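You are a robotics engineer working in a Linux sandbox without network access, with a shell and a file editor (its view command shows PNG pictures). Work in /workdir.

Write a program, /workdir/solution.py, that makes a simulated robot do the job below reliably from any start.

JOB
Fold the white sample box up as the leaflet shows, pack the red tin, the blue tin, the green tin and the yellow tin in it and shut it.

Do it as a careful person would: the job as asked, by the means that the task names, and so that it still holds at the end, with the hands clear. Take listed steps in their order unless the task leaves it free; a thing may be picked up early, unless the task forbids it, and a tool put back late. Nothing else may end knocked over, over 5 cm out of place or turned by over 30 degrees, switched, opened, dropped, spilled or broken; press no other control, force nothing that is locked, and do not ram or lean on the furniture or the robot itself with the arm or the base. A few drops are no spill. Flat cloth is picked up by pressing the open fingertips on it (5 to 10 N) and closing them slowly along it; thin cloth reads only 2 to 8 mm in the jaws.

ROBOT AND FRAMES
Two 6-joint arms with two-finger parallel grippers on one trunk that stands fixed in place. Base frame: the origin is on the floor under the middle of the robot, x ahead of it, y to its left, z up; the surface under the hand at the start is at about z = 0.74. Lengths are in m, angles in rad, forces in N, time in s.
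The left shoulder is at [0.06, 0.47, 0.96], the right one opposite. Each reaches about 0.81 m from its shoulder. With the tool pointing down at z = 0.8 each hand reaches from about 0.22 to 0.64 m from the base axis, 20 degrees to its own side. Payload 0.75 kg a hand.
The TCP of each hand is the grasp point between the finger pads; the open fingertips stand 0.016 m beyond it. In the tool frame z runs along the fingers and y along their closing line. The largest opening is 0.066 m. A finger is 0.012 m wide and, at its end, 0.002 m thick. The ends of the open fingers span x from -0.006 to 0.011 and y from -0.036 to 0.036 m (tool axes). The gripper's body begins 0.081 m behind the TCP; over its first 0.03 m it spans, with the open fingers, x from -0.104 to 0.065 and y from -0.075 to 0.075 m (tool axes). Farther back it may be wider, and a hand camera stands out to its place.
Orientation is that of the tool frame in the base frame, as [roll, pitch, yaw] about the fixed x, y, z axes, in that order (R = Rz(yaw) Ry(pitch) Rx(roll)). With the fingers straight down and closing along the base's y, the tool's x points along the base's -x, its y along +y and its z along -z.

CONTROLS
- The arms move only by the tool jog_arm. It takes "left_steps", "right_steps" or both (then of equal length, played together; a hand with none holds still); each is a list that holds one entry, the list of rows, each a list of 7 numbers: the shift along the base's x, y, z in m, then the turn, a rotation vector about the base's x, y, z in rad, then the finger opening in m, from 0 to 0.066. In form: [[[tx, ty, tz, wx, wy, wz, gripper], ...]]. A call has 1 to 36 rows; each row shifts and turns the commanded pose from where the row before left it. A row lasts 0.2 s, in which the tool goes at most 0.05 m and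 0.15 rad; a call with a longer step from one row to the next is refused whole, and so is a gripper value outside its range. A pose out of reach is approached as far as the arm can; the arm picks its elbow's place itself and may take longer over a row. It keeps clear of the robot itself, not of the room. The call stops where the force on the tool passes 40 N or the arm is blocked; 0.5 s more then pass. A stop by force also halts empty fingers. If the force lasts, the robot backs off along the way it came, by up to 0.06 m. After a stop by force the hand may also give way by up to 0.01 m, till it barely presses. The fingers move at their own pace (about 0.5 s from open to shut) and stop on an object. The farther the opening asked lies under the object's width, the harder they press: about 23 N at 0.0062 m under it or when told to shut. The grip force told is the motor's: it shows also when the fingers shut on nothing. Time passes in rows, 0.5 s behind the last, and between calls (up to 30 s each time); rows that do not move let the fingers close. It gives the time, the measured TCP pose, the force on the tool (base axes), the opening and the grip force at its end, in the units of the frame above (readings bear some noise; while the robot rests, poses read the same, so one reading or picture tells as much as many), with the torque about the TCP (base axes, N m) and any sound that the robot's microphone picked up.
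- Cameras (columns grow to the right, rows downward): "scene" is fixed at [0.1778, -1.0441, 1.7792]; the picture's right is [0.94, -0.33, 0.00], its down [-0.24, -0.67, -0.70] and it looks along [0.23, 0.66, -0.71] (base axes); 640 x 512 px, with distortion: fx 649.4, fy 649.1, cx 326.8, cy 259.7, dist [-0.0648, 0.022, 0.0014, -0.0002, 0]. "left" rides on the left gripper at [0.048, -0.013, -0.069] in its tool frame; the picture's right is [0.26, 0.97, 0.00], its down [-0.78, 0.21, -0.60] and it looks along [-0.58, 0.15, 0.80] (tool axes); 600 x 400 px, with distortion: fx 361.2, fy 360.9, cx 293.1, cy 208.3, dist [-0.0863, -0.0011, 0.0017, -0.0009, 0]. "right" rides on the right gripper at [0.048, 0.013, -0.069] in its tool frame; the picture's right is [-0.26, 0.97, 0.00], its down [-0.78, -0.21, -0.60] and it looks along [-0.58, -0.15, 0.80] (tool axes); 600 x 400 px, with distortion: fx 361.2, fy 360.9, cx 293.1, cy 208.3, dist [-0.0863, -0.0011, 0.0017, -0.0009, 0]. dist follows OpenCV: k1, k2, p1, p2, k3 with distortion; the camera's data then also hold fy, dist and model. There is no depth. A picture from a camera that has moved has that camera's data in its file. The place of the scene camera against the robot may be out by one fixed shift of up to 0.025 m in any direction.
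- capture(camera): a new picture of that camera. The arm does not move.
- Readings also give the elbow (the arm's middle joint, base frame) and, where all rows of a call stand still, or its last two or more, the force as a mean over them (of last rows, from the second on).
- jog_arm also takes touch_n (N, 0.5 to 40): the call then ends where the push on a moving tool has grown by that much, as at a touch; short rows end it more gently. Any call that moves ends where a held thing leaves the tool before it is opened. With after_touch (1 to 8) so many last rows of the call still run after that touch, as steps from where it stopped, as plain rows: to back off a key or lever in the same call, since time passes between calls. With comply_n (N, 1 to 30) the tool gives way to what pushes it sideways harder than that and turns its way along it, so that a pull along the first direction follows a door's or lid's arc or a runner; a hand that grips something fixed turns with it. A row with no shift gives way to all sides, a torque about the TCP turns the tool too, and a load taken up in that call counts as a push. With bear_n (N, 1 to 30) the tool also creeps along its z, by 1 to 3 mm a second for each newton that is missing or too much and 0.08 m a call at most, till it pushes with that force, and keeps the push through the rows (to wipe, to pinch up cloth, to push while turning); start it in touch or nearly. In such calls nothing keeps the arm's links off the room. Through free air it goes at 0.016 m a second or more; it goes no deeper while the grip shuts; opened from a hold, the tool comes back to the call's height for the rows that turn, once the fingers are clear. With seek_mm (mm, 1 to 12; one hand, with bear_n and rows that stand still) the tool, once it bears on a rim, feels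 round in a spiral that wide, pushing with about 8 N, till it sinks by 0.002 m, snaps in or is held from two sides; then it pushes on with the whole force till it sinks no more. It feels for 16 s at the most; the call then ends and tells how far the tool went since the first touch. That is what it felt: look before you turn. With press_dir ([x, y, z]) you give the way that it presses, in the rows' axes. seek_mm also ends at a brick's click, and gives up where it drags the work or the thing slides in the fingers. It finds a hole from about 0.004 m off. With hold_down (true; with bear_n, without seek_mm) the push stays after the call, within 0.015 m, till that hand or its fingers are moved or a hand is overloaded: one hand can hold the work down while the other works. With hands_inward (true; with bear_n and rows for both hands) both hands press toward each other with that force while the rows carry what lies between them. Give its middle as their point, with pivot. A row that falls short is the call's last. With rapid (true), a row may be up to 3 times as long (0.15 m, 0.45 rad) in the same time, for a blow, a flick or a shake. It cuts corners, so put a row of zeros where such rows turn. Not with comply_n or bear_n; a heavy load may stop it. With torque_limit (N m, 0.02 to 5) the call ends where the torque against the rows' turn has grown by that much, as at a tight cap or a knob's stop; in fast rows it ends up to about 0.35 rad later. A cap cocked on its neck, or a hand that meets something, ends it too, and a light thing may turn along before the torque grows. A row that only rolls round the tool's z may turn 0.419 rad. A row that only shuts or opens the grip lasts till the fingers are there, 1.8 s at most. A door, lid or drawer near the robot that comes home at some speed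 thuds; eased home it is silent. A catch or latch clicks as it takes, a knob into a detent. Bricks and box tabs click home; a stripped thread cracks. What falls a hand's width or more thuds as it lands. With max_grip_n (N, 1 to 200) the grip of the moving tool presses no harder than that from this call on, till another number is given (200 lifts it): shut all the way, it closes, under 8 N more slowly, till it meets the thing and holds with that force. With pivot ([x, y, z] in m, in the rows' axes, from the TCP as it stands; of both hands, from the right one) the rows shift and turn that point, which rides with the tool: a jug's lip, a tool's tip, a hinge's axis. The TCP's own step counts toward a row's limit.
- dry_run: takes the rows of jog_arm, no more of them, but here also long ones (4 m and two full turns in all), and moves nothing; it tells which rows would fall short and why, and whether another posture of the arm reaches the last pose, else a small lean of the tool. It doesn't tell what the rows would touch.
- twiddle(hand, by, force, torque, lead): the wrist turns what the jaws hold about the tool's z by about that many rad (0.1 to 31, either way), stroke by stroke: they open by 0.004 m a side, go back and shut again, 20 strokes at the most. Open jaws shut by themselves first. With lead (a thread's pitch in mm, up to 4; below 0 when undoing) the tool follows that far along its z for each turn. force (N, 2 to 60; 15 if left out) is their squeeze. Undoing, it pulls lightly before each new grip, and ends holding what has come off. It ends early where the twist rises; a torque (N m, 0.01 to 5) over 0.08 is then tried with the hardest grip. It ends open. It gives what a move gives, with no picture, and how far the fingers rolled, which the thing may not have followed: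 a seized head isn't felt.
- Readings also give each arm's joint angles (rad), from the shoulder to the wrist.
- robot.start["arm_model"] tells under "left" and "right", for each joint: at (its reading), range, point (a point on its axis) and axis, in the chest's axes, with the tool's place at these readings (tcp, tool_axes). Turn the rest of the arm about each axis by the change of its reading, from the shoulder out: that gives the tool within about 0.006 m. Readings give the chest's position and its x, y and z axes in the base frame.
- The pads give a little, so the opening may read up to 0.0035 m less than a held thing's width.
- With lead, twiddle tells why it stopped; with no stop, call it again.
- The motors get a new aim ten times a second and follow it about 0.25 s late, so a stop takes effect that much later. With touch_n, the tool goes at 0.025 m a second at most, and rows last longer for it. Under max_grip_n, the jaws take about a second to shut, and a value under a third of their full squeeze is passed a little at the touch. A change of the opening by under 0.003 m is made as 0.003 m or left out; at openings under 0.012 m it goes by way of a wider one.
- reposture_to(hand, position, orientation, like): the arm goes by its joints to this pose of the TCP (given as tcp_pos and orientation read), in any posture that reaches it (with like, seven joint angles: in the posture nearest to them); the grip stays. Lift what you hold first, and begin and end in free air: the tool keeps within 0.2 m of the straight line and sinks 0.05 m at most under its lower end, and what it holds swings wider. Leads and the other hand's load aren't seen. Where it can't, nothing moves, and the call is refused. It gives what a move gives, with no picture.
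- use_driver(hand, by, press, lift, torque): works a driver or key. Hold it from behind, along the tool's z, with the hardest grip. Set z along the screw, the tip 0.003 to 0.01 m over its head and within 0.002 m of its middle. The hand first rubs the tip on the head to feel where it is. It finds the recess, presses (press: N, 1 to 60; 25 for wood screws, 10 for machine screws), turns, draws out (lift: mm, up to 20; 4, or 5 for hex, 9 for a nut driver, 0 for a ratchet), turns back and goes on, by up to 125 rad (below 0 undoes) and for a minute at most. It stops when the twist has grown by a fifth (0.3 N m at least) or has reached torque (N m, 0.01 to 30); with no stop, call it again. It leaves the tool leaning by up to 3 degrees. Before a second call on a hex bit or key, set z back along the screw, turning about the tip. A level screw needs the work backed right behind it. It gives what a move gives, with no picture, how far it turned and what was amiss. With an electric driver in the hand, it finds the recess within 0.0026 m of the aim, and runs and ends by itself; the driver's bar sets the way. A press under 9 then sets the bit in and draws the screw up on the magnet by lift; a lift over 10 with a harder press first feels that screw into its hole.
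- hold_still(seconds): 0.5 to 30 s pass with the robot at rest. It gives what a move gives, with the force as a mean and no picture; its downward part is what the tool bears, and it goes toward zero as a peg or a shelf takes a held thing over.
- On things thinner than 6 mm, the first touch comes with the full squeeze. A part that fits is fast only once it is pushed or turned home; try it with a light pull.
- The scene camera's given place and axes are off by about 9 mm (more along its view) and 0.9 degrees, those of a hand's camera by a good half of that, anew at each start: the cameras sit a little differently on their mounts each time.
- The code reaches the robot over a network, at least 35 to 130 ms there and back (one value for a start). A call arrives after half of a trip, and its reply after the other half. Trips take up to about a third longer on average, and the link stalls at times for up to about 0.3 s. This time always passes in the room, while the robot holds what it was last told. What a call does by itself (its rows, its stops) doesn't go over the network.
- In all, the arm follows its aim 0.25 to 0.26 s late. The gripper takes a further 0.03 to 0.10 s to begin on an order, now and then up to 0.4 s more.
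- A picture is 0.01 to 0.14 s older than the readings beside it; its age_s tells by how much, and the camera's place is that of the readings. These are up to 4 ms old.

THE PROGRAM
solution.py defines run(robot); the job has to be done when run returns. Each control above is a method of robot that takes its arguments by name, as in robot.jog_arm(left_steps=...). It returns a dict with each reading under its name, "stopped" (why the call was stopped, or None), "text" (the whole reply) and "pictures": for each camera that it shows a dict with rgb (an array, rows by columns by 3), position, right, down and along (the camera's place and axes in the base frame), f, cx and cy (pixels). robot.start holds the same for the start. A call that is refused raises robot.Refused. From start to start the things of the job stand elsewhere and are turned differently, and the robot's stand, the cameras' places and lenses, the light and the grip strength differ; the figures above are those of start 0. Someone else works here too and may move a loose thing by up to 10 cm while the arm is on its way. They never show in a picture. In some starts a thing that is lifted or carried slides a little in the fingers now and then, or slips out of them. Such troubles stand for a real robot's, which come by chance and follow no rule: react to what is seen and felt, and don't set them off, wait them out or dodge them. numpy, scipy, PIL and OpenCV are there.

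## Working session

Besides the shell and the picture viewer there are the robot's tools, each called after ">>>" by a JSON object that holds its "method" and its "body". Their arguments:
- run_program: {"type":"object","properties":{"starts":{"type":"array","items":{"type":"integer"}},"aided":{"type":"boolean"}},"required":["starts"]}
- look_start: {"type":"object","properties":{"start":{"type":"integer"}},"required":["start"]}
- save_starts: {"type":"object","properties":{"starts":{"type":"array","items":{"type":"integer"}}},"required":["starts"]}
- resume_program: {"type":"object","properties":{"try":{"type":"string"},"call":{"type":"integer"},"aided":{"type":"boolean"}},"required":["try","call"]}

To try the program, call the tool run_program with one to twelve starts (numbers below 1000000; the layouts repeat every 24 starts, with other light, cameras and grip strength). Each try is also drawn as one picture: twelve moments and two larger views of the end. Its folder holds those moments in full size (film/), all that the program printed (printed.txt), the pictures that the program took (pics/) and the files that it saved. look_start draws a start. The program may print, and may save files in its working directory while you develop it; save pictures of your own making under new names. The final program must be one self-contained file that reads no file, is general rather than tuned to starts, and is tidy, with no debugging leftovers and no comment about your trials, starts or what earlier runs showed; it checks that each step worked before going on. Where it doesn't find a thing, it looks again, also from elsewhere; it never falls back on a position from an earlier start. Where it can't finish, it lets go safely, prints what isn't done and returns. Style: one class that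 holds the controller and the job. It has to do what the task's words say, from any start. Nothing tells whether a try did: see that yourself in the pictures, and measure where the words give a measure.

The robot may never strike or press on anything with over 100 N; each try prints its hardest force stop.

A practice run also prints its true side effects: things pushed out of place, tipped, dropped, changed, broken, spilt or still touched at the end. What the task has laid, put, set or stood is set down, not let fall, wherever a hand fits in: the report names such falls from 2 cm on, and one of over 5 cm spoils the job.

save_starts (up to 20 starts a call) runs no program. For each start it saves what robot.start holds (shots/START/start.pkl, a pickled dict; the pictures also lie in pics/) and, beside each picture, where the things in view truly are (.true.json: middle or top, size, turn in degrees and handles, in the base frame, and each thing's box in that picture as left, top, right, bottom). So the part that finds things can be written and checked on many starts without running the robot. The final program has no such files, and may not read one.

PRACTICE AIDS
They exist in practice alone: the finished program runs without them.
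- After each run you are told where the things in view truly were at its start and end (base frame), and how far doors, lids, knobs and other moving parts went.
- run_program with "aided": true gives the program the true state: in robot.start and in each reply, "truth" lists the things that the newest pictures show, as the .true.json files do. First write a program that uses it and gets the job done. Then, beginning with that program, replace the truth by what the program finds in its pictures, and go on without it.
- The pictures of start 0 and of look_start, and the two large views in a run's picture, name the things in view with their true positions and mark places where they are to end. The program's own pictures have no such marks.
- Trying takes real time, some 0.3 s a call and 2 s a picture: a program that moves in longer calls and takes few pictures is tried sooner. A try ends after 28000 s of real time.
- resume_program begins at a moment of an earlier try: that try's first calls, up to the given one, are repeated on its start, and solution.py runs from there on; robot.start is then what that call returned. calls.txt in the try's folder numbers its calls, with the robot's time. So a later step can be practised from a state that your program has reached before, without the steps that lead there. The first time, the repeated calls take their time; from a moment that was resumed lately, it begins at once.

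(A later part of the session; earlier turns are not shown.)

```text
truly, at the start (base frame, m): white sample box middle [0.427, 0.019, 0.741], turned 24.0 degrees; red tin middle [0.343, -0.239, 0.754], turned -101.0 degrees; white sample box inside top [0.426, 0.021, 0.743], turned 24.0 degrees; blue tin middle [0.421, -0.238, 0.754], turned -92.0 degrees; green tin middle [0.499, -0.237, 0.754], turned -83.0 degrees; yellow tin middle [0.577, -0.236, 0.754], turned -74.0 degrees; white sample box left side middle [0.326, -0.027, 0.741], turned to 0.0 degrees (shut 90.0, open 0.0); white sample box back wall middle [0.385, 0.111, 0.741], turned to -0.0 degrees (shut 90.0, open 0.0); green cloth middle [0.51, -0.464, 0.758], its own corners [[0.488, -0.356, 0.741], [0.493, -0.473, 0.745], [0.501, -0.629, 0.741], [0.6, -0.396, 0.741]], 38% lying open; white sample box left front ear middle [0.368, -0.12, 0.741], turned to 0.0 degrees (shut 90.0, open 0.0); white sample box left lid wing middle [0.252, 0.159, 0.741], turned to 0.0 degrees (shut 90.0, open 0.0); white sample box front wall middle [0.469, -0.073, 0.741], turned to -0.0 degrees (shut 90.0, open 0.0); white sample box lid middle [0.346, 0.199, 0.741], turned to -0.0 degrees (shut 90.0, open 0.0); tin carrier middle [0.46, -0.237, 0.743], turned -89.0 degrees; white sample box right side middle [0.528, 0.065, 0.741], turned to 0.0 degrees (shut 90.0, open 0.0); white sample box right back ear middle [0.487, 0.156, 0.741], turned to 0.0 degrees (shut 90.0, open 0.0)
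truly, at the end (base frame, m): white sample box middle [0.405, -0.003, 0.741], turned 2.0 degrees; white sample box inside top [0.405, -0.002, 0.743], turned 2.0 degrees; green cloth middle [0.51, -0.464, 0.758], its own corners [[0.488, -0.356, 0.741], [0.493, -0.473, 0.745], [0.501, -0.629, 0.741], [0.6, -0.396, 0.741]], 38% lying open; folded blue t-shirt middle [0.537, 0.472, 0.769], turned -89.0 degrees; tin carrier middle [0.46, -0.237, 0.743], turned -89.0 degrees; folded blue t-shirt middle [0.542, 0.477, 0.749], turned -91.0 degrees; white sample box wall top middle [0.409, -0.082, 0.781], turned to 80.5 degrees (shut 90.0, open 0.0); white sample box back wall middle [0.402, 0.079, 0.761], turned to 87.0 degrees (shut 90.0, open 0.0); white sample box front wall middle [0.409, -0.085, 0.761], turned to 89.3 degrees (shut 90.0, open 0.0); white sample box inner wall middle [0.409, -0.078, 0.762], turned to 98.3 degrees (shut 90.0, open 0.0); white sample box lid flap middle [0.408, -0.073, 0.759], turned to 84.2 degrees (shut 90.0, open 0.0)
truly, parts that move: white sample box left side turns from 90 (shut) to 0 (open) degrees: 0 at the start, 0 to 149.3 on the way, 90.1 at the end; white sample box back wall turns from 90 (shut) to 0 (open) degrees: -0 at the start, -0 to 90.7 on the way, 87 at the end; white sample box left front ear turns from 90 (shut) to 0 (open) degrees: 0 at the start, -40.2 to 141.3 on the way, 89.5 at the end; white sample box left lid wing turns from 90 (shut) to 0 (open) degrees: 0 at the start, 0 to 157.6 on the way, 90.4 at the end; white sample box front wall turns from 90 (shut) to 0 (open) degrees: -0 at the start, -0 to 90.7 on the way, 89.3 at the end; white sample box lid turns from 90 (shut) to 0 (open) degrees: -0 at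 the start, -0 to 95.3 on the way, 95.3 at the end; white sample box right side turns from 90 (shut) to 0 (open) degrees: 0 at the start, 0 to 143.4 on the way, 90 at the end; white sample box right back ear turns from 90 (shut) to 0 (open) degrees: 0 at the start, -37 to 140.8 on the way, 89.3 at the end
The box is folded, packed and shut.

start 121: the program ran to its end; ended at 1671 s after 461 calls; force stops 0; side effects: none; picture: runs/095_start121/film.png
truly, at the start (base frame, m): white sample box middle [0.413, -0.017, 0.741], turned 22.0 degrees; red tin middle [0.554, -0.224, 0.754], turned 93.0 degrees; white sample box inside top [0.412, -0.015, 0.743], turned 22.0 degrees; blue tin middle [0.478, -0.244, 0.754], turned 102.0 degrees; green tin middle [0.403, -0.264, 0.754], turned 111.0 degrees; yellow tin middle [0.328, -0.284, 0.754], turned 120.0 degrees; tin carrier middle [0.441, -0.254, 0.743], turned 105.0 degrees; white sample box left back ear middle [0.273, 0.036, 0.741], turned to 0.0 degrees (shut 90.0, open 0.0); green cloth middle [0.46, -0.464, 0.758], its own corners [[0.438, -0.356, 0.741], [0.443, -0.473, 0.745], [0.451, -0.629, 0.741], [0.55, -0.395, 0.741]], 38% lying open; white sample box back wall middle [0.375, 0.077, 0.741], turned to -0.0 degrees (shut 90.0, open 0.0); white sample box left lid wing middle [0.244, 0.131, 0.741], turned to 0.0 degrees (shut 90.0, open 0.0); white sample box left side middle [0.31, -0.058, 0.741], turned to 0.0 degrees (shut 90.0, open 0.0); white sample box lid middle [0.34, 0.167, 0.741], turned to -0.0 degrees (shut 90.0, open 0.0); white sample box left front ear middle [0.348, -0.153, 0.741], turned to 0.0 degrees (shut 90.0, open 0.0); white sample box inner wall middle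 [0.467, -0.153, 0.741], turned to 0.0 degrees (shut 90.0, open 0.0); white sample box wall top middle [0.459, -0.132, 0.741], turned to -0.0 degrees (shut 90.0, open 0.0)
truly, at the end (base frame, m): white sample box inside top [0.4, 0.001, 0.743], turned -1.0 degrees; folded blue t-shirt middle [0.486, 0.473, 0.769], turned -89.0 degrees; green cloth middle [0.46, -0.464, 0.758], its own corners [[0.438, -0.356, 0.741], [0.443, -0.473, 0.745], [0.451, -0.629, 0.741], [0.55, -0.395, 0.741]], 38% lying open; folded blue t-shirt middle [0.492, 0.477, 0.749], turned -91.0 degrees; tin carrier middle [0.441, -0.254, 0.743], turned 105.0 degrees; white sample box wall top middle [0.399, -0.08, 0.781], turned to 79.6 degrees (shut 90.0, open 0.0); white sample box back wall middle [0.4, 0.082, 0.761], turned to 86.8 degrees (shut 90.0, open 0.0); white sample box front wall middle [0.399, -0.083, 0.761], turned to 89.3 degrees (shut 90.0, open 0.0); white sample box inner wall middle [0.399, -0.076, 0.763], turned to 99.1 degrees (shut 90.0, open 0.0); white sample box lid flap middle [0.399, -0.071, 0.764], turned to 85.6 degrees (shut 90.0, open 0.0)
truly, parts that move: white sample box left back ear turns from 90 (shut) to 0 (open) degrees: 0 at the start, -54 to 142 on the way, 89.3 at the end; white sample box back wall turns from 90 (shut) to 0 (open) degrees: -0 at the start, -0 to 90.6 on the way, 86.8 at the end; white sample box left lid wing turns from 90 (shut) to 0 (open) degrees: 0 at the start, 0 to 172 on the way, 98.9 at the end; white sample box left side turns from 90 (shut) to 0 (open) degrees: 0 at the start, 0 to 154.1 on the way, 90.4 at the end; white sample box lid turns from 90 (shut) to 0 (open) degrees: -0 at the start, -0 to 93.8 on the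 way, 93.8 at the end; white sample box left front ear turns from 90 (shut) to 0 (open) degrees: 0 at the start, -54 to 140.3 on the way, 89.5 at the end; white sample box inner wall turns from 90 (shut) to 0 (open) degrees: 0 at the start, 0 to 107.6 on the way, 99.1 at the end; white sample box wall top turns from 90 (shut) to 0 (open) degrees: -0 at the start, -0 to 98.1 on the way, 79.6 at the end
The box is folded, packed and shut.

start 123: the program ran to its end; ended at 1664 s after 462 calls; force stops 0; side effects: none; picture: runs/095_start123/film.png
truly, at the start (base frame, m): white sample box middle [0.464, 0.0, 0.741], turned -13.0 degrees; red tin middle [0.367, -0.243, 0.754], turned -102.0 degrees; white sample box inside top [0.464, 0.002, 0.743], turned -13.0 degrees; blue tin middle [0.445, -0.242, 0.754], turned -93.0 degrees; green tin middle [0.523, -0.242, 0.754], turned -84.0 degrees; yellow tin middle [0.601, -0.241, 0.754], turned -75.0 degrees; white sample box left side middle [0.355, 0.024, 0.741], turned to 0.0 degrees (shut 90.0, open 0.0); white sample box left back ear middle [0.378, 0.122, 0.741], turned to 0.0 degrees (shut 90.0, open 0.0); white sample box left front ear middle [0.334, -0.076, 0.741], turned to 0.0 degrees (shut 90.0, open 0.0); white sample box back wall middle [0.486, 0.099, 0.741], turned to -0.0 degrees (shut 90.0, open 0.0); white sample box front wall middle [0.442, -0.099, 0.741], turned to -0.0 degrees (shut 90.0, open 0.0); white sample box left lid wing middle [0.408, 0.217, 0.741], turned to 0.0 degrees (shut 90.0, open 0.0); white sample box wall top middle [0.437, -0.121, 0.741], turned to 0.0 degrees (shut 90.0, open 0.0); white sample box inner wall middle [0.432, -0.143, 0.741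], turned to 0.0 degrees (shut 90.0, open 0.0); tin carrier middle [0.484, -0.242, 0.743], turned -90.0 degrees; white sample box lid middle [0.507, 0.193, 0.741], turned to -0.0 degrees (shut 90.0, open 0.0)
truly, at the end (base frame, m): white sample box inside top [0.409, -0.004, 0.743], turned -1.0 degrees; green cloth middle [0.51, -0.414, 0.758], its own corners [[0.488, -0.306, 0.741], [0.493, -0.423, 0.745], [0.501, -0.579, 0.741], [0.6, -0.346, 0.741]], 38% lying open; tin carrier middle [0.484, -0.242, 0.743], turned -90.0 degrees; folded blue t-shirt middle [0.537, 0.522, 0.769], turned -89.0 degrees; folded blue t-shirt middle [0.542, 0.527, 0.749], turned -91.0 degrees; white sample box wall top middle [0.408, -0.084, 0.781], turned to 79.9 degrees (shut 90.0, open 0.0); white sample box front wall middle [0.408, -0.087, 0.761], turned to 89.3 degrees (shut 90.0, open 0.0); white sample box inner wall middle [0.408, -0.08, 0.763], turned to 98.9 degrees (shut 90.0, open 0.0); white sample box back wall middle [0.41, 0.077, 0.761], turned to 87.0 degrees (shut 90.0, open 0.0); white sample box lid flap middle [0.408, -0.076, 0.759], turned to 84.0 degrees (shut 90.0, open 0.0)
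truly, parts that move: white sample box left side turns from 90 (shut) to 0 (open) degrees: 0 at the start, 0 to 149.5 on the way, 90.1 at the end; white sample box left back ear turns from 90 (shut) to 0 (open) degrees: 0 at the start, -41.5 to 141.4 on the way, 89.3 at the end; white sample box left front ear turns from 90 (shut) to 0 (open) degrees: 0 at the start, -41.5 to 141.1 on the way, 89.5 at the end; white sample box back wall turns from 90 (shut) to 0 (open) degrees: -0 at the start, -0 to 90.6 on the way, 87 at the end; white sample box front wall turns from 90 (shut) to 0 (open) degrees: -0 at the start, -0 to 90.7 on the way, 89.3 at the end; white sample box left lid wing turns from 90 (shut) to 0 (open) degrees: 0 at the start, 0 to 172 on the way, 96.3 at the end; white sample box wall top turns from 90 (shut) to 0 (open) degrees: 0 at the start, 0 to 97.9 on the way, 79.9 at the end; white sample box inner wall turns from 90 (shut) to 0 (open) degrees: 0 at the start, 0 to 109.6 on the way, 98.9 at the end
The box is folded, packed and shut.

start 124: the program ran to its end; ended at 1576 s after 453 calls; force stops 0; side effects: none; picture: runs/095_start124/film.png
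truly, at the start (base frame, m): white sample box middle [0.351, 0.042, 0.741], turned -1.0 degrees; red tin middle [0.317, -0.244, 0.754], turned -99.0 degrees; white sample box inside top [0.351, 0.044, 0.743], turned -1.0 degrees; blue tin middle [0.395, -0.24, 0.754], turned -90.0 degrees; green tin middle [0.473, -0.236, 0.754], turned -81.0 degrees; yellow tin middle [0.551, -0.231, 0.754], turned -72.0 degrees; green cloth middle [0.46, -0.414, 0.758], its own corners [[0.438, -0.306, 0.741], [0.443, -0.423, 0.745], [0.451, -0.579, 0.741], [0.55, -0.345, 0.741]], 38% lying open; white sample box back wall middle [0.353, 0.144, 0.741], turned to -0.0 degrees (shut 90.0, open 0.0); white sample box left side middle [0.24, 0.044, 0.741], turned to 0.0 degrees (shut 90.0, open 0.0); white sample box right side middle [0.462, 0.04, 0.741], turned to 0.0 degrees (shut 90.0, open 0.0); tin carrier middle [0.434, -0.238, 0.743], turned -87.0 degrees; white sample box front wall middle [0.349, -0.059, 0.741], turned to -0.0 degrees (shut 90.0, open 0.0); white sample box left back ear middle [0.242, 0.145, 0.741], turned to 0.0 degrees (shut 90.0, open 0.0); white sample box right back ear middle [0.464, 0.141, 0.741], turned to 0.0 degrees (shut 90.0, open 0.0); white sample box wall top middle [0.348, -0.082, 0.741], turned to -0.0 degrees (shut 90.0, open 0.0); white sample box left front ear middle [0.238, -0.058, 0.741], turned to 0.0 degrees (shut 90.0, open 0.0)
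truly, at the end (base frame, m): white sample box inside top [0.399, 0.005, 0.743], turned 0.0 degrees; green cloth middle [0.46, -0.414, 0.758], its own corners [[0.438, -0.306, 0.741], [0.443, -0.423, 0.745], [0.451, -0.579, 0.741], [0.55, -0.345, 0.741]], 38% lying open; folded blue t-shirt middle [0.486, 0.523, 0.769], turned -89.0 degrees; tin carrier middle [0.434, -0.238, 0.743], turned -87.0 degrees; folded blue t-shirt middle [0.492, 0.527, 0.749], turned -91.0 degrees; white sample box wall top middle [0.399, -0.075, 0.781], turned to 80.4 degrees (shut 90.0, open 0.0); white sample box back wall middle [0.398, 0.086, 0.761], turned to 87.0 degrees (shut 90.0, open 0.0); white sample box front wall middle [0.399, -0.079, 0.761], turned to 89.3 degrees (shut 90.0, open 0.0); white sample box inner wall middle [0.399, -0.072, 0.763], turned to 98.4 degrees (shut 90.0, open 0.0); white sample box lid flap middle [0.399, -0.067, 0.759], turned to 84.0 degrees (shut 90.0, open 0.0); leaflet middle [0.733, -0.335, 0.873], turned -96.0 degrees
truly, parts that move: white sample box back wall turns from 90 (shut) to 0 (open) degrees: -0 at the start, -0 to 90.6 on the way, 87 at the end; white sample box left side turns from 90 (shut) to 0 (open) degrees: 0 at the start, 0 to 148.1 on the way, 90.3 at the end; white sample box right side turns from 90 (shut) to 0 (open) degrees: 0 at the start, 0 to 144.3 on the way, 90.1 at the end; white sample box front wall turns from 90 (shut) to 0 (open) degrees: -0 at the start, -0 to 90.2 on the way, 89.3 at the end; white sample box left back ear turns from 90 (shut) to 0 (open) degrees: 0 at the start, -39.9 to 142.2 on the way, 89.3 at the end; white sample box right back ear turns from 90 (shut) to 0 (open) degrees: 0 at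 the start, -37.3 to 141.4 on the way, 89.3 at the end; white sample box wall top turns from 90 (shut) to 0 (open) degrees: -0 at the start, -0 to 98.3 on the way, 80.4 at the end; white sample box left front ear turns from 90 (shut) to 0 (open) degrees: 0 at the start, -39.9 to 141.8 on the way, 89.5 at the end
The box is folded, packed and shut.

start 125: the program ran to its end; ended at 1683 s after 469 calls; force stops 1, the hardest at 40 N; side effects: none; picture: runs/095_start125/film.png
truly, at the start (base frame, m): white sample box middle [0.45, 0.019, 0.743], turned 19.0 degrees; red tin middle [0.548, -0.272, 0.754], turned 67.0 degrees; white sample box inside top [0.449, 0.021, 0.744], turned 19.0 degrees; blue tin middle [0.471, -0.258, 0.754], turned 76.0 degrees; green tin middle [0.394, -0.244, 0.754], turned 85.0 degrees; yellow tin middle [0.318, -0.23, 0.754], turned 94.0 degrees; white sample box left back ear middle [0.312, 0.077, 0.742], turned to 0.2 degrees (shut 90.0, open 0.0); white sample box left side middle [0.345, -0.018, 0.742], turned to 0.0 degrees (shut 90.0, open 0.0); tin carrier middle [0.433, -0.251, 0.743], turned 79.0 degrees; white sample box left lid wing middle [0.288, 0.174, 0.742], turned to 0.1 degrees (shut 90.0, open 0.0); white sample box back wall middle [0.416, 0.115, 0.742], turned to 0.1 degrees (shut 90.0, open 0.0); green cloth middle [0.46, -0.464, 0.758], its own corners [[0.438, -0.356, 0.741], [0.443, -0.473, 0.745], [0.451, -0.629, 0.741], [0.55, -0.396, 0.741]], 38% lying open; white sample box left front ear middle [0.379, -0.114, 0.743], turned to -0.0 degrees (shut 90.0, open 0.0); white sample box lid middle [0.384, 0.205, 0.742], turned to 0.2 degrees (shut 90.0, open 0.0); white sample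 box front wall middle [0.483, -0.077, 0.743], turned to -0.1 degrees (shut 90.0, open 0.0); white sample box wall top middle [0.491, -0.098, 0.743], turned to -0.0 degrees (shut 90.0, open 0.0)
truly, at the end (base frame, m): white sample box inside top [0.403, 0.001, 0.743], turned 3.0 degrees; folded blue t-shirt middle [0.487, 0.473, 0.769], turned -89.0 degrees; green cloth middle [0.46, -0.464, 0.758], its own corners [[0.438, -0.356, 0.741], [0.443, -0.473, 0.745], [0.451, -0.629, 0.741], [0.55, -0.396, 0.741]], 38% lying open; folded blue t-shirt middle [0.492, 0.477, 0.749], turned -91.0 degrees; tin carrier middle [0.433, -0.251, 0.743], turned 79.0 degrees; white sample box wall top middle [0.406, -0.079, 0.781], turned to 81.0 degrees (shut 90.0, open 0.0); white sample box back wall middle [0.399, 0.082, 0.761], turned to 86.9 degrees (shut 90.0, open 0.0); white sample box front wall middle [0.407, -0.083, 0.761], turned to 89.3 degrees (shut 90.0, open 0.0); white sample box inner wall middle [0.406, -0.076, 0.762], turned to 97.8 degrees (shut 90.0, open 0.0); white sample box lid flap middle [0.406, -0.071, 0.761], turned to 84.6 degrees (shut 90.0, open 0.0)
truly, parts that move: white sample box left back ear turns from 90 (shut) to 0 (open) degrees: 0.2 at the start, -45.5 to 141.6 on the way, 89.3 at the end; white sample box left side turns from 90 (shut) to 0 (open) degrees: 0 at the start, 0 to 151.5 on the way, 90.1 at the end; white sample box left lid wing turns from 90 (shut) to 0 (open) degrees: 0.1 at the start, 0.1 to 172 on the way, 91.3 at the end; white sample box back wall turns from 90 (shut) to 0 (open) degrees: 0.1 at the start, -0 to 90.6 on the way, 86.9 at the end; white sample box left front ear turns from 90 (shut) to 0 (open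) degrees: -0 at the start, -45.6 to 141.2 on the way, 89.5 at the end; white sample box lid turns from 90 (shut) to 0 (open) degrees: 0.2 at the start, -0.1 to 94.9 on the way, 94.9 at the end; white sample box front wall turns from 90 (shut) to 0 (open) degrees: -0.1 at the start, -0.7 to 90.2 on the way, 89.3 at the end; white sample box wall top turns from 90 (shut) to 0 (open) degrees: -0 at the start, -0 to 97 on the way, 81 at the end
The box is folded, packed and shut.

start 131: the program ran to its end; ended at 1925 s after 508 calls; force stops 0; side effects: none; picture: runs/095_start131/film.png
truly, at the start (base frame, m): white sample box middle [0.433, 0.001, 0.742], turned -27.0 degrees; red tin middle [0.57, -0.244, 0.754], turned 84.0 degrees; white sample box inside top [0.434, 0.002, 0.744], turned -27.0 degrees; blue tin middle [0.492, -0.252, 0.754], turned 93.0 degrees; green tin middle [0.415, -0.26, 0.754], turned 102.0 degrees; yellow tin middle [0.337, -0.268, 0.754], turned 111.0 degrees; tin carrier middle [0.454, -0.256, 0.743], turned 96.0 degrees; white sample box left side middle [0.334, 0.051, 0.742], turned to 0.2 degrees (shut 90.0, open 0.0); green cloth middle [0.46, -0.464, 0.758], its own corners [[0.438, -0.356, 0.741], [0.443, -0.473, 0.745], [0.451, -0.629, 0.741], [0.55, -0.395, 0.741]], 38% lying open; white sample box left front ear middle [0.288, -0.041, 0.742], turned to 0.5 degrees (shut 90.0, open 0.0); white sample box left back ear middle [0.379, 0.14, 0.742], turned to -0.0 degrees (shut 90.0, open 0.0); white sample box front wall middle [0.388, -0.09, 0.742], turned to 0.1 degrees (shut 90.0, open 0.0); white sample box back wall middle [0.479, 0.091, 0.742], turned to -0.4 degrees (shut 90.0, open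 0.0); white sample box wall top middle [0.377, -0.11, 0.742], turned to 0.0 degrees (shut 90.0, open 0.0); white sample box inner wall middle [0.367, -0.13, 0.742], turned to 0.0 degrees (shut 90.0, open 0.0); white sample box right front ear middle [0.486, -0.141, 0.742], turned to -0.1 degrees (shut 90.0, open 0.0)
truly, at the end (base frame, m): white sample box inside top [0.4, -0.006, 0.743], turned 0.0 degrees; green cloth middle [0.46, -0.464, 0.758], its own corners [[0.438, -0.356, 0.741], [0.443, -0.473, 0.745], [0.451, -0.629, 0.741], [0.55, -0.395, 0.741]], 38% lying open; folded blue t-shirt middle [0.486, 0.473, 0.769], turned -89.0 degrees; folded blue t-shirt middle [0.492, 0.477, 0.749], turned -91.0 degrees; tin carrier middle [0.454, -0.256, 0.743], turned 96.0 degrees; white sample box wall top middle [0.4, -0.086, 0.781], turned to 80.2 degrees (shut 90.0, open 0.0); white sample box front wall middle [0.4, -0.089, 0.761], turned to 89.3 degrees (shut 90.0, open 0.0); white sample box inner wall middle [0.4, -0.082, 0.763], turned to 98.6 degrees (shut 90.0, open 0.0); white sample box lid flap middle [0.4, -0.077, 0.762], turned to 85.1 degrees (shut 90.0, open 0.0); white sample box back wall middle [0.401, 0.075, 0.761], turned to 86.8 degrees (shut 90.0, open 0.0)
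truly, parts that move: white sample box left side turns from 90 (shut) to 0 (open) degrees: 0.2 at the start, 0.2 to 151.8 on the way, 90.3 at the end; white sample box left front ear turns from 90 (shut) to 0 (open) degrees: 0.5 at the start, -46.4 to 141.6 on the way, 89.5 at the end; white sample box left back ear turns from 90 (shut) to 0 (open) degrees: -0 at the start, -46.3 to 142.3 on the way, 89.3 at the end; white sample box front wall turns from 90 (shut) to 0 (open) degrees: 0.1 at the start, 0 to 90.7 on the way, 89.3 at the end; white sample box back wall turns from 90 (shut) to 0 (open) degrees: -0.4 at the start, -1.2 to 90.7 on the way, 86.8 at the end; white sample box wall top turns from 90 (shut) to 0 (open) degrees: 0 at the start, 0 to 96.4 on the way, 80.2 at the end; white sample box inner wall turns from 90 (shut) to 0 (open) degrees: 0 at the start, 0 to 108.5 on the way, 98.6 at the end; white sample box right front ear turns from 90 (shut) to 0 (open) degrees: -0.1 at the start, -33.9 to 146.8 on the way, 89.5 at the end
The box is folded, packed and shut.

start 135: the program ran to its end; ended at 1703 s after 486 calls; force stops 1, the hardest at 40 N; side effects: none; picture: runs/095_start135/film.png
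truly, at the start (base frame, m): white sample box middle [0.465, -0.024, 0.743], turned -5.0 degrees; red tin middle [0.307, -0.259, 0.754], turned -97.0 degrees; white sample box inside top [0.465, -0.023, 0.744], turned -5.0 degrees; blue tin middle [0.385, -0.252, 0.754], turned -88.0 degrees; green tin middle [0.462, -0.245, 0.754], turned -79.0 degrees; white sample box left side middle [0.354, -0.015, 0.742], turned to 0.0 degrees (shut 90.0, open 0.0); white sample box left back ear middle [0.363, 0.085, 0.742], turned to -0.0 degrees (shut 90.0, open 0.0); white sample box left front ear middle [0.346, -0.117, 0.742], turned to 0.1 degrees (shut 90.0, open 0.0); white sample box front wall middle [0.457, -0.125, 0.742], turned to -0.0 degrees (shut 90.0, open 0.0); white sample box back wall middle [0.474, 0.077, 0.743], turned to -0.1 degrees (shut 90.0, open 0.0); white sample box wall top middle [0.455, -0.148, 0.742], turned to -0.0 degrees (shut 90.0, open 0.0); white sample box left lid wing middle [0.381, 0.183, 0.742], turned to 0.0 degrees (shut 90.0, open 0.0); green cloth middle [0.46, -0.464, 0.758], its own corners [[0.438, -0.356, 0.741], [0.443, -0.473, 0.745], [0.451, -0.629, 0.741], [0.55, -0.395, 0.741]], 38% lying open; tin carrier middle [0.424, -0.248, 0.743], turned -85.0 degrees; white sample box inner wall middle [0.453, -0.17, 0.742], turned to -0.0 degrees (shut 90.0, open 0.0); white sample box lid middle [0.482, 0.172, 0.742], turned to -0.1 degrees (shut 90.0, open 0.0)
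truly, at the end (base frame, m): white sample box inside top [0.402, 0.0, 0.743], turned -1.0 degrees; folded blue t-shirt middle [0.486, 0.473, 0.769], turned -89.0 degrees; green cloth middle [0.46, -0.464, 0.758], its own corners [[0.438, -0.356, 0.741], [0.443, -0.473, 0.745], [0.451, -0.629, 0.741], [0.55, -0.395, 0.741]], 38% lying open; folded blue t-shirt middle [0.492, 0.477, 0.749], turned -91.0 degrees; tin carrier middle [0.424, -0.248, 0.743], turned -85.0 degrees; white sample box wall top middle [0.4, -0.081, 0.781], turned to 80.9 degrees (shut 90.0, open 0.0); white sample box left back ear middle [0.334, 0.078, 0.761], turned to 89.3 degrees (shut 90.0, open 0.0); white sample box back wall middle [0.403, 0.08, 0.761], turned to 87.0 degrees (shut 90.0, open 0.0); white sample box front wall middle [0.4, -0.084, 0.761], turned to 89.3 degrees (shut 90.0, open 0.0); white sample box inner wall middle [0.4, -0.077, 0.762], turned to 97.9 degrees (shut 90.0, open 0.0); white sample box lid flap middle [0.401, -0.072, 0.759], turned to 84.0 degrees (shut 90.0, open 0.0)
truly, parts that move: white sample box left side turns from 90 (shut) to 0 (open) degrees: 0 at the start, 0 to 150.9 on the way, 90 at the end; white sample box left back ear turns from 90 (shut) to 0 (open) degrees: -0 at the start, -42.9 to 141.7 on the way, 89.3 at the end; white sample box left front ear turns from 90 (shut) to 0 (open) degrees: 0.1 at the start, -43 to 141 on the way, 89.5 at the end; white sample box front wall turns from 90 (shut) to 0 (open) degrees: -0 at the start, -0.5 to 90.2 on the way, 89.3 at the end; white sample box back wall turns from 90 (shut) to 0 (open) degrees: -0.1 at the start, -0.5 to 90.7 on the way, 87 at the end; white sample box wall top turns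 from 90 (shut) to 0 (open) degrees: -0 at the start, -0 to 98.1 on the way, 80.9 at the end; white sample box left lid wing turns from 90 (shut) to 0 (open) degrees: 0 at the start, 0 to 172 on the way, 94.6 at the end; white sample box inner wall turns from 90 (shut) to 0 (open) degrees: -0 at the start, -0 to 109.7 on the way, 97.9 at the end
The box is folded, packed and shut.

start 140: the program ran to its end; ended at 2247 s after 635 calls; force stops 1, the hardest at 40 N; side effects: none; picture: runs/095_start140/film.png
truly, at the start (base frame, m): white sample box middle [0.436, -0.022, 0.742], turned -23.0 degrees; red tin middle [0.296, -0.266, 0.754], turned -96.0 degrees; white sample box inside top [0.436, -0.02, 0.744], turned -23.0 degrees; blue tin middle [0.374, -0.258, 0.754], turned -87.0 degrees; green tin middle [0.451, -0.25, 0.754], turned -78.0 degrees; yellow tin middle [0.529, -0.242, 0.754], turned -69.0 degrees; white sample box left side middle [0.333, 0.022, 0.742], turned to 0.1 degrees (shut 90.0, open 0.0); white sample box left back ear middle [0.373, 0.114, 0.742], turned to -0.0 degrees (shut 90.0, open 0.0); white sample box back wall middle [0.475, 0.071, 0.742], turned to -0.2 degrees (shut 90.0, open 0.0); white sample box left front ear middle [0.293, -0.073, 0.742], turned to 0.1 degrees (shut 90.0, open 0.0); white sample box front wall middle [0.396, -0.115, 0.742], turned to -0.0 degrees (shut 90.0, open 0.0); white sample box left lid wing middle [0.421, 0.202, 0.742], turned to 0.0 degrees (shut 90.0, open 0.0); white sample box wall top middle [0.387, -0.136, 0.742], turned to -0.0 degrees (shut 90.0, open 0.0); white sample box lid middle [0.513, 0.159, 0.742], turned to -0.0 degrees (shut 90.0, open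 0.0); white sample box inner wall middle [0.378, -0.157, 0.742], turned to -0.0 degrees (shut 90.0, open 0.0); white sample box right side middle [0.538, -0.066, 0.743], turned to 0.0 degrees (shut 90.0, open 0.0)
truly, at the end (base frame, m): white sample box inside top [0.403, -0.006, 0.743], turned 2.0 degrees; green cloth middle [0.46, -0.464, 0.758], its own corners [[0.438, -0.356, 0.741], [0.443, -0.473, 0.745], [0.451, -0.629, 0.741], [0.55, -0.396, 0.741]], 38% lying open; folded blue t-shirt middle [0.487, 0.473, 0.769], turned -89.0 degrees; tin carrier middle [0.413, -0.254, 0.743], turned -84.0 degrees; folded blue t-shirt middle [0.492, 0.477, 0.749], turned -91.0 degrees; white sample box wall top middle [0.405, -0.087, 0.781], turned to 80.8 degrees (shut 90.0, open 0.0); white sample box front wall middle [0.405, -0.09, 0.761], turned to 89.3 degrees (shut 90.0, open 0.0); white sample box inner wall middle [0.405, -0.083, 0.762], turned to 98.0 degrees (shut 90.0, open 0.0); white sample box back wall middle [0.401, 0.074, 0.761], turned to 86.9 degrees (shut 90.0, open 0.0); white sample box lid flap middle [0.405, -0.078, 0.761], turned to 84.8 degrees (shut 90.0, open 0.0)
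truly, parts that move: white sample box left side turns from 90 (shut) to 0 (open) degrees: 0.1 at the start, 0.1 to 149.6 on the way, 90.3 at the end; white sample box left back ear turns from 90 (shut) to 0 (open) degrees: -0 at the start, -40.7 to 141.8 on the way, 89.3 at the end; white sample box back wall turns from 90 (shut) to 0 (open) degrees: -0.2 at the start, -1.3 to 90.7 on the way, 86.9 at the end; white sample box left front ear turns from 90 (shut) to 0 (open) degrees: 0.1 at the start, -40.7 to 141.7 on the way, 89.5 at the end; white sample box front wall turns from 90 (shut) to 0 (open) degrees: -0 at the start, -0 to 90.4 on the way, 89.3 at the end; white sample box left lid wing turns from 90 (shut) to 0 (open) degrees: 0 at the start, 0 to 172 on the way, 94.8 at the end; white sample box wall top turns from 90 (shut) to 0 (open) degrees: -0 at the start, -0 to 97.7 on the way, 80.8 at the end; white sample box lid turns from 90 (shut) to 0 (open) degrees: -0 at the start, -1 to 94.6 on the way, 94.6 at the end
The box is folded, packed and shut.

start 142: the program ran to its end; ended at 1811 s after 496 calls; force stops 0; side effects: none; picture: runs/095_start142/film.png
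truly, at the start (base frame, m): white sample box middle [0.439, 0.02, 0.745], turned -29.0 degrees; red tin middle [0.296, -0.242, 0.754], turned -108.0 degrees; white sample box inside top [0.44, 0.021, 0.746], turned -29.0 degrees; blue tin middle [0.373, -0.25, 0.754], turned -99.0 degrees; green tin middle [0.451, -0.258, 0.754], turned -90.0 degrees; yellow tin middle [0.529, -0.267, 0.754], turned -81.0 degrees; white sample box left front ear middle [0.292, -0.017, 0.742], turned to 0.4 degrees (shut 90.0, open 0.0); white sample box left side middle [0.341, 0.073, 0.743], turned to 0.1 degrees (shut 90.0, open 0.0); tin carrier middle [0.412, -0.254, 0.743], turned -96.0 degrees; white sample box front wall middle [0.39, -0.069, 0.744], turned to 0.1 degrees (shut 90.0, open 0.0); white sample box wall top middle [0.379, -0.089, 0.743], turned to 0.0 degrees (shut 90.0, open 0.0); green cloth middle [0.46, -0.464, 0.758], its own corners [[0.438, -0.356, 0.741], [0.443, -0.473, 0.745], [0.451, -0.629, 0.741], [0.55, -0.395, 0.741]], 38% lying open; white sample box left back ear middle [0.39, 0.161, 0.744], turned to -0.0 degrees (shut 90.0, open 0.0); white sample box inner wall middle [0.369, -0.109, 0.743], turned to 0.0 degrees (shut 90.0, open 0.0); white sample box back wall middle [0.488, 0.109, 0.745], turned to -1.2 degrees (shut 90.0, open 0.0); white sample box right front ear middle [0.487, -0.123, 0.746], turned to -0.0 degrees (shut 90.0, open 0.0)
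truly, at the end (base frame, m): white sample box inside top [0.396, -0.004, 0.743], turned 0.0 degrees; green cloth middle [0.46, -0.464, 0.758], its own corners [[0.438, -0.356, 0.741], [0.443, -0.473, 0.745], [0.451, -0.629, 0.741], [0.55, -0.395, 0.741]], 38% lying open; folded blue t-shirt middle [0.486, 0.473, 0.769], turned -89.0 degrees; tin carrier middle [0.412, -0.254, 0.743], turned -96.0 degrees; folded blue t-shirt middle [0.492, 0.477, 0.749], turned -91.0 degrees; white sample box wall top middle [0.396, -0.085, 0.781], turned to 80.7 degrees (shut 90.0, open 0.0); white sample box front wall middle [0.396, -0.088, 0.761], turned to 89.3 degrees (shut 90.0, open 0.0); white sample box inner wall middle [0.396, -0.081, 0.762], turned to 98.1 degrees (shut 90.0, open 0.0); white sample box lid flap middle [0.396, -0.076, 0.763], turned to 85.3 degrees (shut 90.0, open 0.0); white sample box back wall middle [0.396, 0.077, 0.761], turned to 86.8 degrees (shut 90.0, open 0.0)
truly, parts that move: white sample box left front ear turns from 90 (shut) to 0 (open) degrees: 0.4 at the start, -41.6 to 141.2 on the way, 89.5 at the end; white sample box left side turns from 90 (shut) to 0 (open) degrees: 0.1 at the start, 0.1 to 150.6 on the way, 90 at the end; white sample box front wall turns from 90 (shut) to 0 (open) degrees: 0.1 at the start, -0 to 90.2 on the way, 89.3 at the end; white sample box wall top turns from 90 (shut) to 0 (open) degrees: 0 at the start, 0 to 97.6 on the way, 80.7 at the end; white sample box left back ear turns from 90 (shut) to 0 (open) degrees: -0 at the start, -41.5 to 140.8 on the way, 89.3 at the end; white sample box inner wall turns from 90 (shut) to 0 (open) degrees: 0 at the start, 0 to 110.2 on the way, 98.1 at the end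; white sample box back wall turns from 90 (shut) to 0 (open) degrees: -1.2 at the start, -1.3 to 90.6 on the way, 86.8 at the end; white sample box right front ear turns from 90 (shut) to 0 (open) degrees: -0 at the start, -34.5 to 147.8 on the way, 89.5 at the end
The box is folded, packed and shut.
```

```bash
cd /workdir && cat runs/095_start146/printed.txt; ls runs/095_start146 runs/095_start146/pics | tail -60; tail -70 runs/095_start146/calls.txt | cut -c1-220
```

```text
The box is not packed and shut: the right back ear is in the side's way.
247_right.json
247_right.png
250_right.json
250_right.png
258_right.json
258_right.png
260_right.json
260_right.png
264_left.json
264_left.png
270_right.json
270_right.png
275_right.json
275_right.png
277_right.json
277_right.png
283_right.json
283_right.png
288_left.json
288_left.png
295_left.json
295_left.png
297_left.json
297_left.png
304_left.json
304_left.png
306_left.json
306_left.png
313_left.json
313_left.png
315_left.json
315_left.png
321_left.json
321_left.png
323_left.json
323_left.png
329_left.json
329_left.png
334_right.json
334_right.png
339_right.json
339_right.png
345_left.json
345_left.png
351_left.json
351_left.png
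353_left.json
353_left.png
360_left.json
360_left.png
362_left.json
362_left.png
369_left.json
369_left.png
371_left.json
371_left.png
377_left.json
377_left.png
379_left.json
379_left.png
262 841.3 s jog_arm
263 846.1 s jog_arm
264 853.9 s jog_arm
265 854.7 s jog_arm
266 854.7 s capture
267 860.6 s jog_arm
268 860.6 s capture
269 868.3 s jog_arm
270 876.7 s jog_arm
271 881.4 s jog_arm
272 889.3 s jog_arm
273 890.0 s jog_arm
274 890.1 s capture
275 895.9 s jog_arm
276 896.0 s capture
277 903.9 s jog_arm
278 906.5 s jog_arm
279 910.3 s jog_arm
280 915.0 s jog_arm
281 915.0 s capture
282 919.0 s jog_arm
283 921.2 s jog_arm
284 922.3 s jog_arm
285 928.2 s jog_arm
286 928.2 s capture
287 934.8 s jog_arm
288 937.4 s jog_arm
289 941.4 s jog_arm
290 945.6 s jog_arm
291 945.7 s capture
292 949.5 s jog_arm
293 951.6 s jog_arm
294 952.8 s jog_arm
295 958.2 s jog_arm
296 958.3 s capture
297 966.8 s jog_arm
298 975.1 s jog_arm
299 979.9 s jog_arm
300 987.7 s jog_arm
301 988.5 s jog_arm
302 988.5 s capture
303 994.4 s jog_arm
304 994.4 s capture
305 1001.8 s jog_arm
306 1010.1 s jog_arm
307 1014.9 s jog_arm
308 1022.7 s jog_arm
309 1023.5 s jog_arm
310 1023.5 s capture
311 1029.4 s jog_arm
312 1029.4 s capture
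313 1037.3 s jog_arm
314 1045.7 s jog_arm
315 1050.5 s jog_arm
316 1058.3 s jog_arm
317 1059.1 s jog_arm
318 1059.1 s capture
319 1065.0 s jog_arm
320 1065.1 s capture
321 1072.5 s jog_arm
322 1080.8 s jog_arm
323 1085.6 s jog_arm
324 1093.5 s jog_arm
325 1094.3 s jog_arm
326 1094.3 s capture
327 1100.2 s jog_arm
328 1100.3 s capture
329 1107.7 s jog_arm
330 1110.2 s jog_arm
331 1114.0 s jog_arm
```

View /workdir/runs/095_start146/film.png

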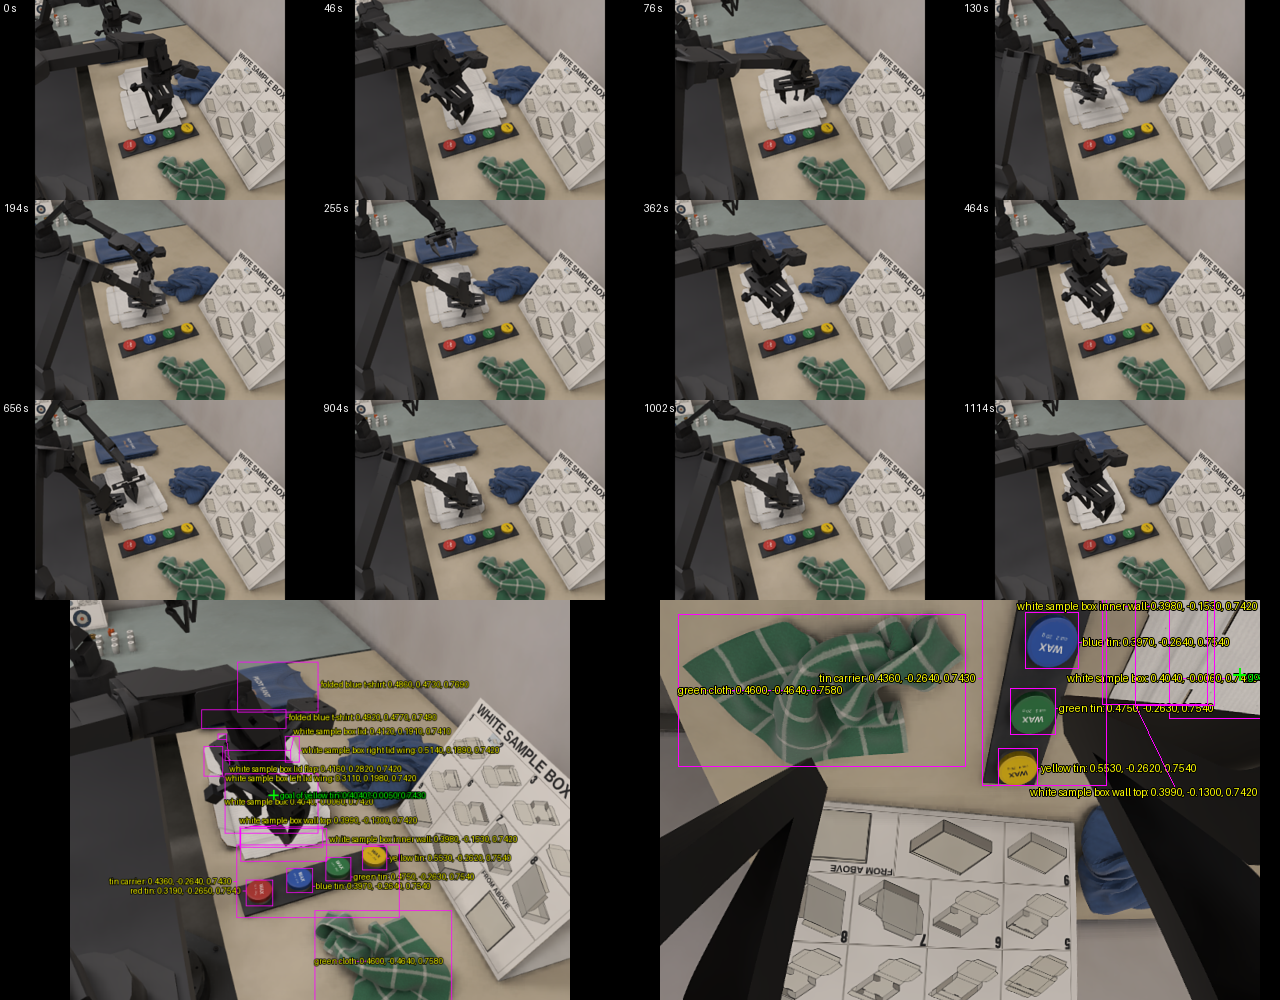

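```bash
cd /workdir && grep -n "def \|^class \|^[A-Z_]* = " solution.py | sed -n 1,260p
```

```text
12:HANDS = ("left", "right")
13:OTHER = {"left": "right", "right": "left"}
14:SIDE = {"left": 1, "right": -1}
16:TABLE = 0.74
17:OPEN = 0.066
18:ROW = 0.2
19:HOLD = 15  # N with which a hand holds the box down
20:BENCH = (0.392, -0.005)  # where both hands reach every part of the box
23:SHOULDER = {hand: np.array([0.06, 0.47 * SIDE[hand], 0.96]) for hand in HANDS}
24:UPPER_ARM = np.array([0.05955, 0.0, 0.3])
25:FOREARM = 0.3
26:WRIST_TO_TCP = 0.19974
27:JOINT_LOW = np.array([-3.0, -1.7, 0.27, -2.9, 0.25, -3.0])
28:JOINT_HIGH = np.array([3.0, 1.21, 3.0, 2.9, 2.17, 3.0])
29:BENT = 0.6  # the elbow's angle from which the arm is well clear of its full stretch
30:SOFTNESS = np.array([0.37, 0.31, 0.16, 0.7, 0.7, 0.5])  # degrees per N m
31:CAMERA_PLACE = {hand: np.array([0.0477, -0.0126 * SIDE[hand], -0.0692]) for hand in HANDS}
32:CAMERA_TURN = {"left": np.radians([-31.15, -23.98, 72.48]), "right": np.radians([-25.67, -33.36, 100.85])}
33:TIP = np.array([0.004, 0.0, 0.0151])
34:CORNER = 0.0047
36:BODY = np.array([[[-0.002, 0, -0.105], [0.018, 0.072, 0.017]],
40:ARM_SPREAD = np.r_[[0.03] * 6, [0.005] * 3, [0.004] * 2, [0.006] * 3, [0.008] * 3]
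44:CARD = 0.003
45:BLANK = (
60:TAB = [(33, -163), (34, -166), (65, -166), (66, -163)]
61:SLOT = [(32, -72.5), (68, -72.5), (68, -76.5), (32, -76.5)]
62:FRONT = ("front", "rim", "inner")
63:LOCKED = ({"front": 89, "rim": 82, "inner": 97}
66:ROLL = ((85, 42, 8, 30, 4), (86, 60, 10, 26, 3), (86, 78, 12, 22, 2), (86, 95, 14, 20, 2), (87, 97, 28, 18, 1),
68:CLOSE_ROLL = ((84, 10, 70, 26, 2), (87, 12, 90, 26, 1), *3 * [(89, 15, 108, 25, 0)], *4 * [(90, 20, 120, 23, 0)],
71:ROLL_END = ((15, 26, 4), *8 * [(5.5, 26, 3)], (5.5, 26, 0), *2 * [(6, 21, -1)], *2 * [(7, 17, -2)], (7, 13, -2),
74:CREASE_SEARCHES = (*({f"side {which}": (-4, 130, 2)} for which in HANDS),
81:TINS = {"red": (0, 16, 0.42, (-40, 31)), "blue": (222, 22, 0.5, (40, 31)),
87:class Unfinished(Exception):
91:class Stopped(Unfinished):
95:class Hemmed(Unfinished):
99:class BoxPacker:
102:    def __init__(self, robot):
125:    def turn(vector):
133:    def turn_vector(matrix):
137:    def unit(vector):
140:    def pointing(self, azimuth, tilt, roll=0.0):
145:    def tool_axes(self, along, closing):
150:    def links(self, hand, q):
160:    def solve(self, hand, tcp, axes):
173:    def joints(self, hand):
178:    def tip(self, hand, q=None, calibration=None):
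185:    def joints_for(self, hand, place, axes):
192:    def camera(self, hand, q=None, calibration=None):
200:    def joint_room(q):
206:    def call(self, name, **arguments):
213:    def lead(self, hand, q, way, force):
229:    def drive(self, tracks, rest=0, **options):
245:    def play(self, aims, options):
280:    def take_over(self, hand):
291:    def steps_to(self, aim, start):
300:    def row(self, hand, start, end):
304:    def rounded(self, hand, row):
310:    def line(self, hand, poses, step):
323:    def move(self, hand, *poses, step=0.006, **options):
327:    def press(self, hand, force):
331:    def swing(self, hand, stations, grip):
344:    def hand_distance(self, points, pose, opening):
355:    def hand_points(pose, opening):
363:    def card_points(self, moving=None):
370:    def arm_gap(self, q, grip):
381:    def room_gap(self, points):
388:    def free_gap(self, hand, q, grip, card):
395:    def ease(self, hand, place, axes, grip, card):
405:    def around(self, azimuth, tilt, spread=(40, 15)):
411:    def choose(self, hand, wishes, path, moving=None, enough=0.012):
429:    def route(self, hand, end, grip):
433:        def raised(q, height, back):
457:    def travel(self, hand, place, axes, grip=None):
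465:    def park(self, hand):
473:    def clear(self):
479:    def build_blank(self):
481:        def mirrored(outline):
523:    def panels(self, fold=None):
537:    def outside(self, panel, points):
544:    def at(self, x, y, z):
548:    def in_box(self, point):
552:    def folded(self, angles):
559:    def panel_pose(self, name, degrees):
564:    def on(self, name, point, degrees=None):
569:    def panel_axes(self, name, degrees=None):
572:    def face(self, name, degrees=None):
576:    def angle(self, name):
579:    def expect(self, angles):
582:    def box_yaw(self):
588:    def project(view, points):
601:    def pick(image, pixels, beyond=0):
606:    def snap(self, hand):
609:    def make_view(self, hand, picture):
625:    def hands_mask(self, view):
640:    def edges(self, view, chosen=slice(None), fold=None, shift=0 * Z):
672:    def match_edges(self, view, image, reach, chosen=slice(None)):
692:    def edge_misses(self, view, points, panel, found, across):
705:    def fit_box(self, views, image, reaches, shift, lift, bend=0, slack=0, chosen=slice(None)):
739:    def edge_evidence(view):
752:    def support(self, view, chosen, folds, shifts, blur):
764:    def search(self, views, chosen, ranges, blur=3, trust=5):
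783:    def carried(self, names):
787:    def refit(self, views, touched, far, trust):
805:    def recognise(self, views):
827:    def find_blank(self, view, yaws):
853:    def find_cloth(self, views):
869:    def fit_mount(self, hand, views):
885:        def outline(shift):
902:    def sight_blank(self, view, turn):
916:    def fit_arms(self, views, mounts):
925:        def misses(values):
945:    def calibrate(self, views):
963:    def viewpoint(self, hand, target, axes, distance):
968:    def point_camera(self, hand, target, azimuth, slant, distance):
972:        def path(sight):
979:    def sights(self, hand, panels):
991:    def look(self, hand, panels=("floor",), sights=None):
1003:    def watch(self):
1008:    def look_for_blank(self):
1022:    def survey_poses(self, hand, count, seed):
1042:    def survey(self, count):
1055:    def get_ready(self):
1061:    def lay_out(self):
1070:    def bring_blank(self):
1079:    def finger_at(point, axes, toward, opening=OPEN):
1083:    def corner_at(self, point, axes, toward, opening=OPEN):
1088:    def shifted(pose, shift):
1092:    def dwell(pose, seconds):
1095:    def work(self, hand, poses, step=0.006, **options):
1104:    def perform(self, hand, wishes, path, step=0.006, moving=None):
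1112:    def lift_off(self, hand, height=0.05):
1117:    def back_off(self, first):
1128:    def dragging(self, places, axes):
1136:    def reaching(self, hand, place, tilt):
1141:    def slide_blank(self):
1159:    def slide_tray(self):
1164:        def path(axes):
1172:    def in_place(self, allowed):
1175:    def place_box(self, hand, allowed=0.014):
1189:    def holds(self, hand, x, y):
1193:    def hold(self, hand, x, y):
1209:    def pull_cloth(self, hand, place):
1211:        def path(axes):
1226:    def grip_ear(self, name):
1230:        def under(axes, y, push):
1233:        def behind(axes, angle, push, point=(113, 108), opening=0.036):
1237:        def path(axes):
1252:    def draw_blank(self, pin):
1257:        def path(axes):
1276:    def unhook_cloth(self, cloth):
1288:    def free_blank(self):
1314:    def achieve(self, what, hand, spot, panels, plan, *arguments, tries=6, effort=1.0):
1338:    def side_wishes(self, hand, sign, tilt=30):
1342:    def pry_side(self, hand, name, sign):
1347:        def pose(axes, depth, angle, push=0, lift=0):
1351:        def stages(axes, first, last, count):
1354:        def path(axes):
1366:    def sweep_side(self, hand, name, sign):
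1370:        def pose(axes, angle, push=0):
1377:        def path(axes):
1387:    def crease_side(self, hand, name, sign):
1391:        def pose(axes, angle, push=0, off=0):
1395:        def path(axes):
1407:    def lift_side(self, which):
1413:    def fold_side(self, which):
1417:        def plan():
1427:    def turn_ear(self, hand, name, side, bent=148, rest=85):
1432:        def pose(axes, ear, wall, opening=0.001):
1436:        def path(axes):
1450:    def fold_ear(self, end, which):
1459:    def front_at(angles):
1462:    def front_rolled(self):
1465:    def pry_front(self, hand):
1469:        def pose(axes, depth, angle, push=0, lift=0):
1474:        def path(axes):
1485:    def raise_front(self, hand):
1490:        def pose(axes, angles, push, y=-140):
1495:        def path(axes):
1508:    def roll_front(self, hand):
1517:        def between(axes, near, far):
1522:        def on_inner(angles, off=0):
1526:        def behind(axes, angles, off=0):
1529:        def gaping(axes, angle, off):
1533:        def astride(axes, angles, height, off):
1538:        def approach(axes):
1546:        def path(axes):
1555:    def over_front(self, axes, height, opening, push):
1560:    def rocking(self, axes, height, force):
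1566:    def squeeze_front(self, hand, axes, height):
1577:    def seat_front(self, hand, axes):
1589:    def lock_front(self, hand):
1607:    def fold_front(self):
1608:        def plan():
1622:    def lid_at(back, lid, flap=None):
1625:    def pry_lid(self, hand):
1627:        def pose(axes, depth, angle, push=0.0, lift=0):
1633:        def lift(axes):
1643:    def pull_lid(self, hand):
1648:        def pose(axes, back, lid, opening=0.0, pull=0, y=262):
1653:        def path(axes):
1663:    def push_back(self, hand):
1668:        def pose(name, y, back, lid, off=5, push=0):
1680:    def fold_back(self):
1681:        def plan():
1689:    def twist(self, hand, name, point, bent, rest, lean=0):
1693:        def pose(axes, angles, opening=0.001):
1698:        def turning(axes, first, last, count):
1702:        def path(axes):
1712:    def clip_wing(self, hand, name, sign):
1716:        def pose(axes, wing, inset, off=0, lid=upright):
1726:        def path(axes):
1737:    def twist_wing(self, hand, name, sign):
1740:    def fold_wing(self, which):
1743:        def plan():
1749:    def twist_flap(self, hand):
1752:    def fold_flap(self):
1754:        def plan():
1761:    def sight_tins(self, view):
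1781:    def find_tin(self, colour):
1796:    def pick_tin(self, colour, goal):
1800:        def squared(axes):
1803:        def path(axes):
1822:    def has_tin(self):
1825:    def put_tin(self, colour, axes):
1840:    def let_tin_go(self):
1845:    def set_tin_down(self):
1853:    def pack_tin(self, colour):
1874:    def on_lid(self, axes, back, lid, height=60, off=0, push=0, down=0):
1881:    def brace_front(self):
1886:    def lower_lid(self):
1890:        def path(axes):
1900:    def tuck_flap(self, lid_axes):
1904:        def poses(*stages):
1915:    def press_lid(self, axes):
1922:    def shut_lid(self):
1947:    def steps(self):
1968:    def let_go(self):
1974:    def do(self, step):
1982:    def do_job(self):
1992:def run(robot):
```

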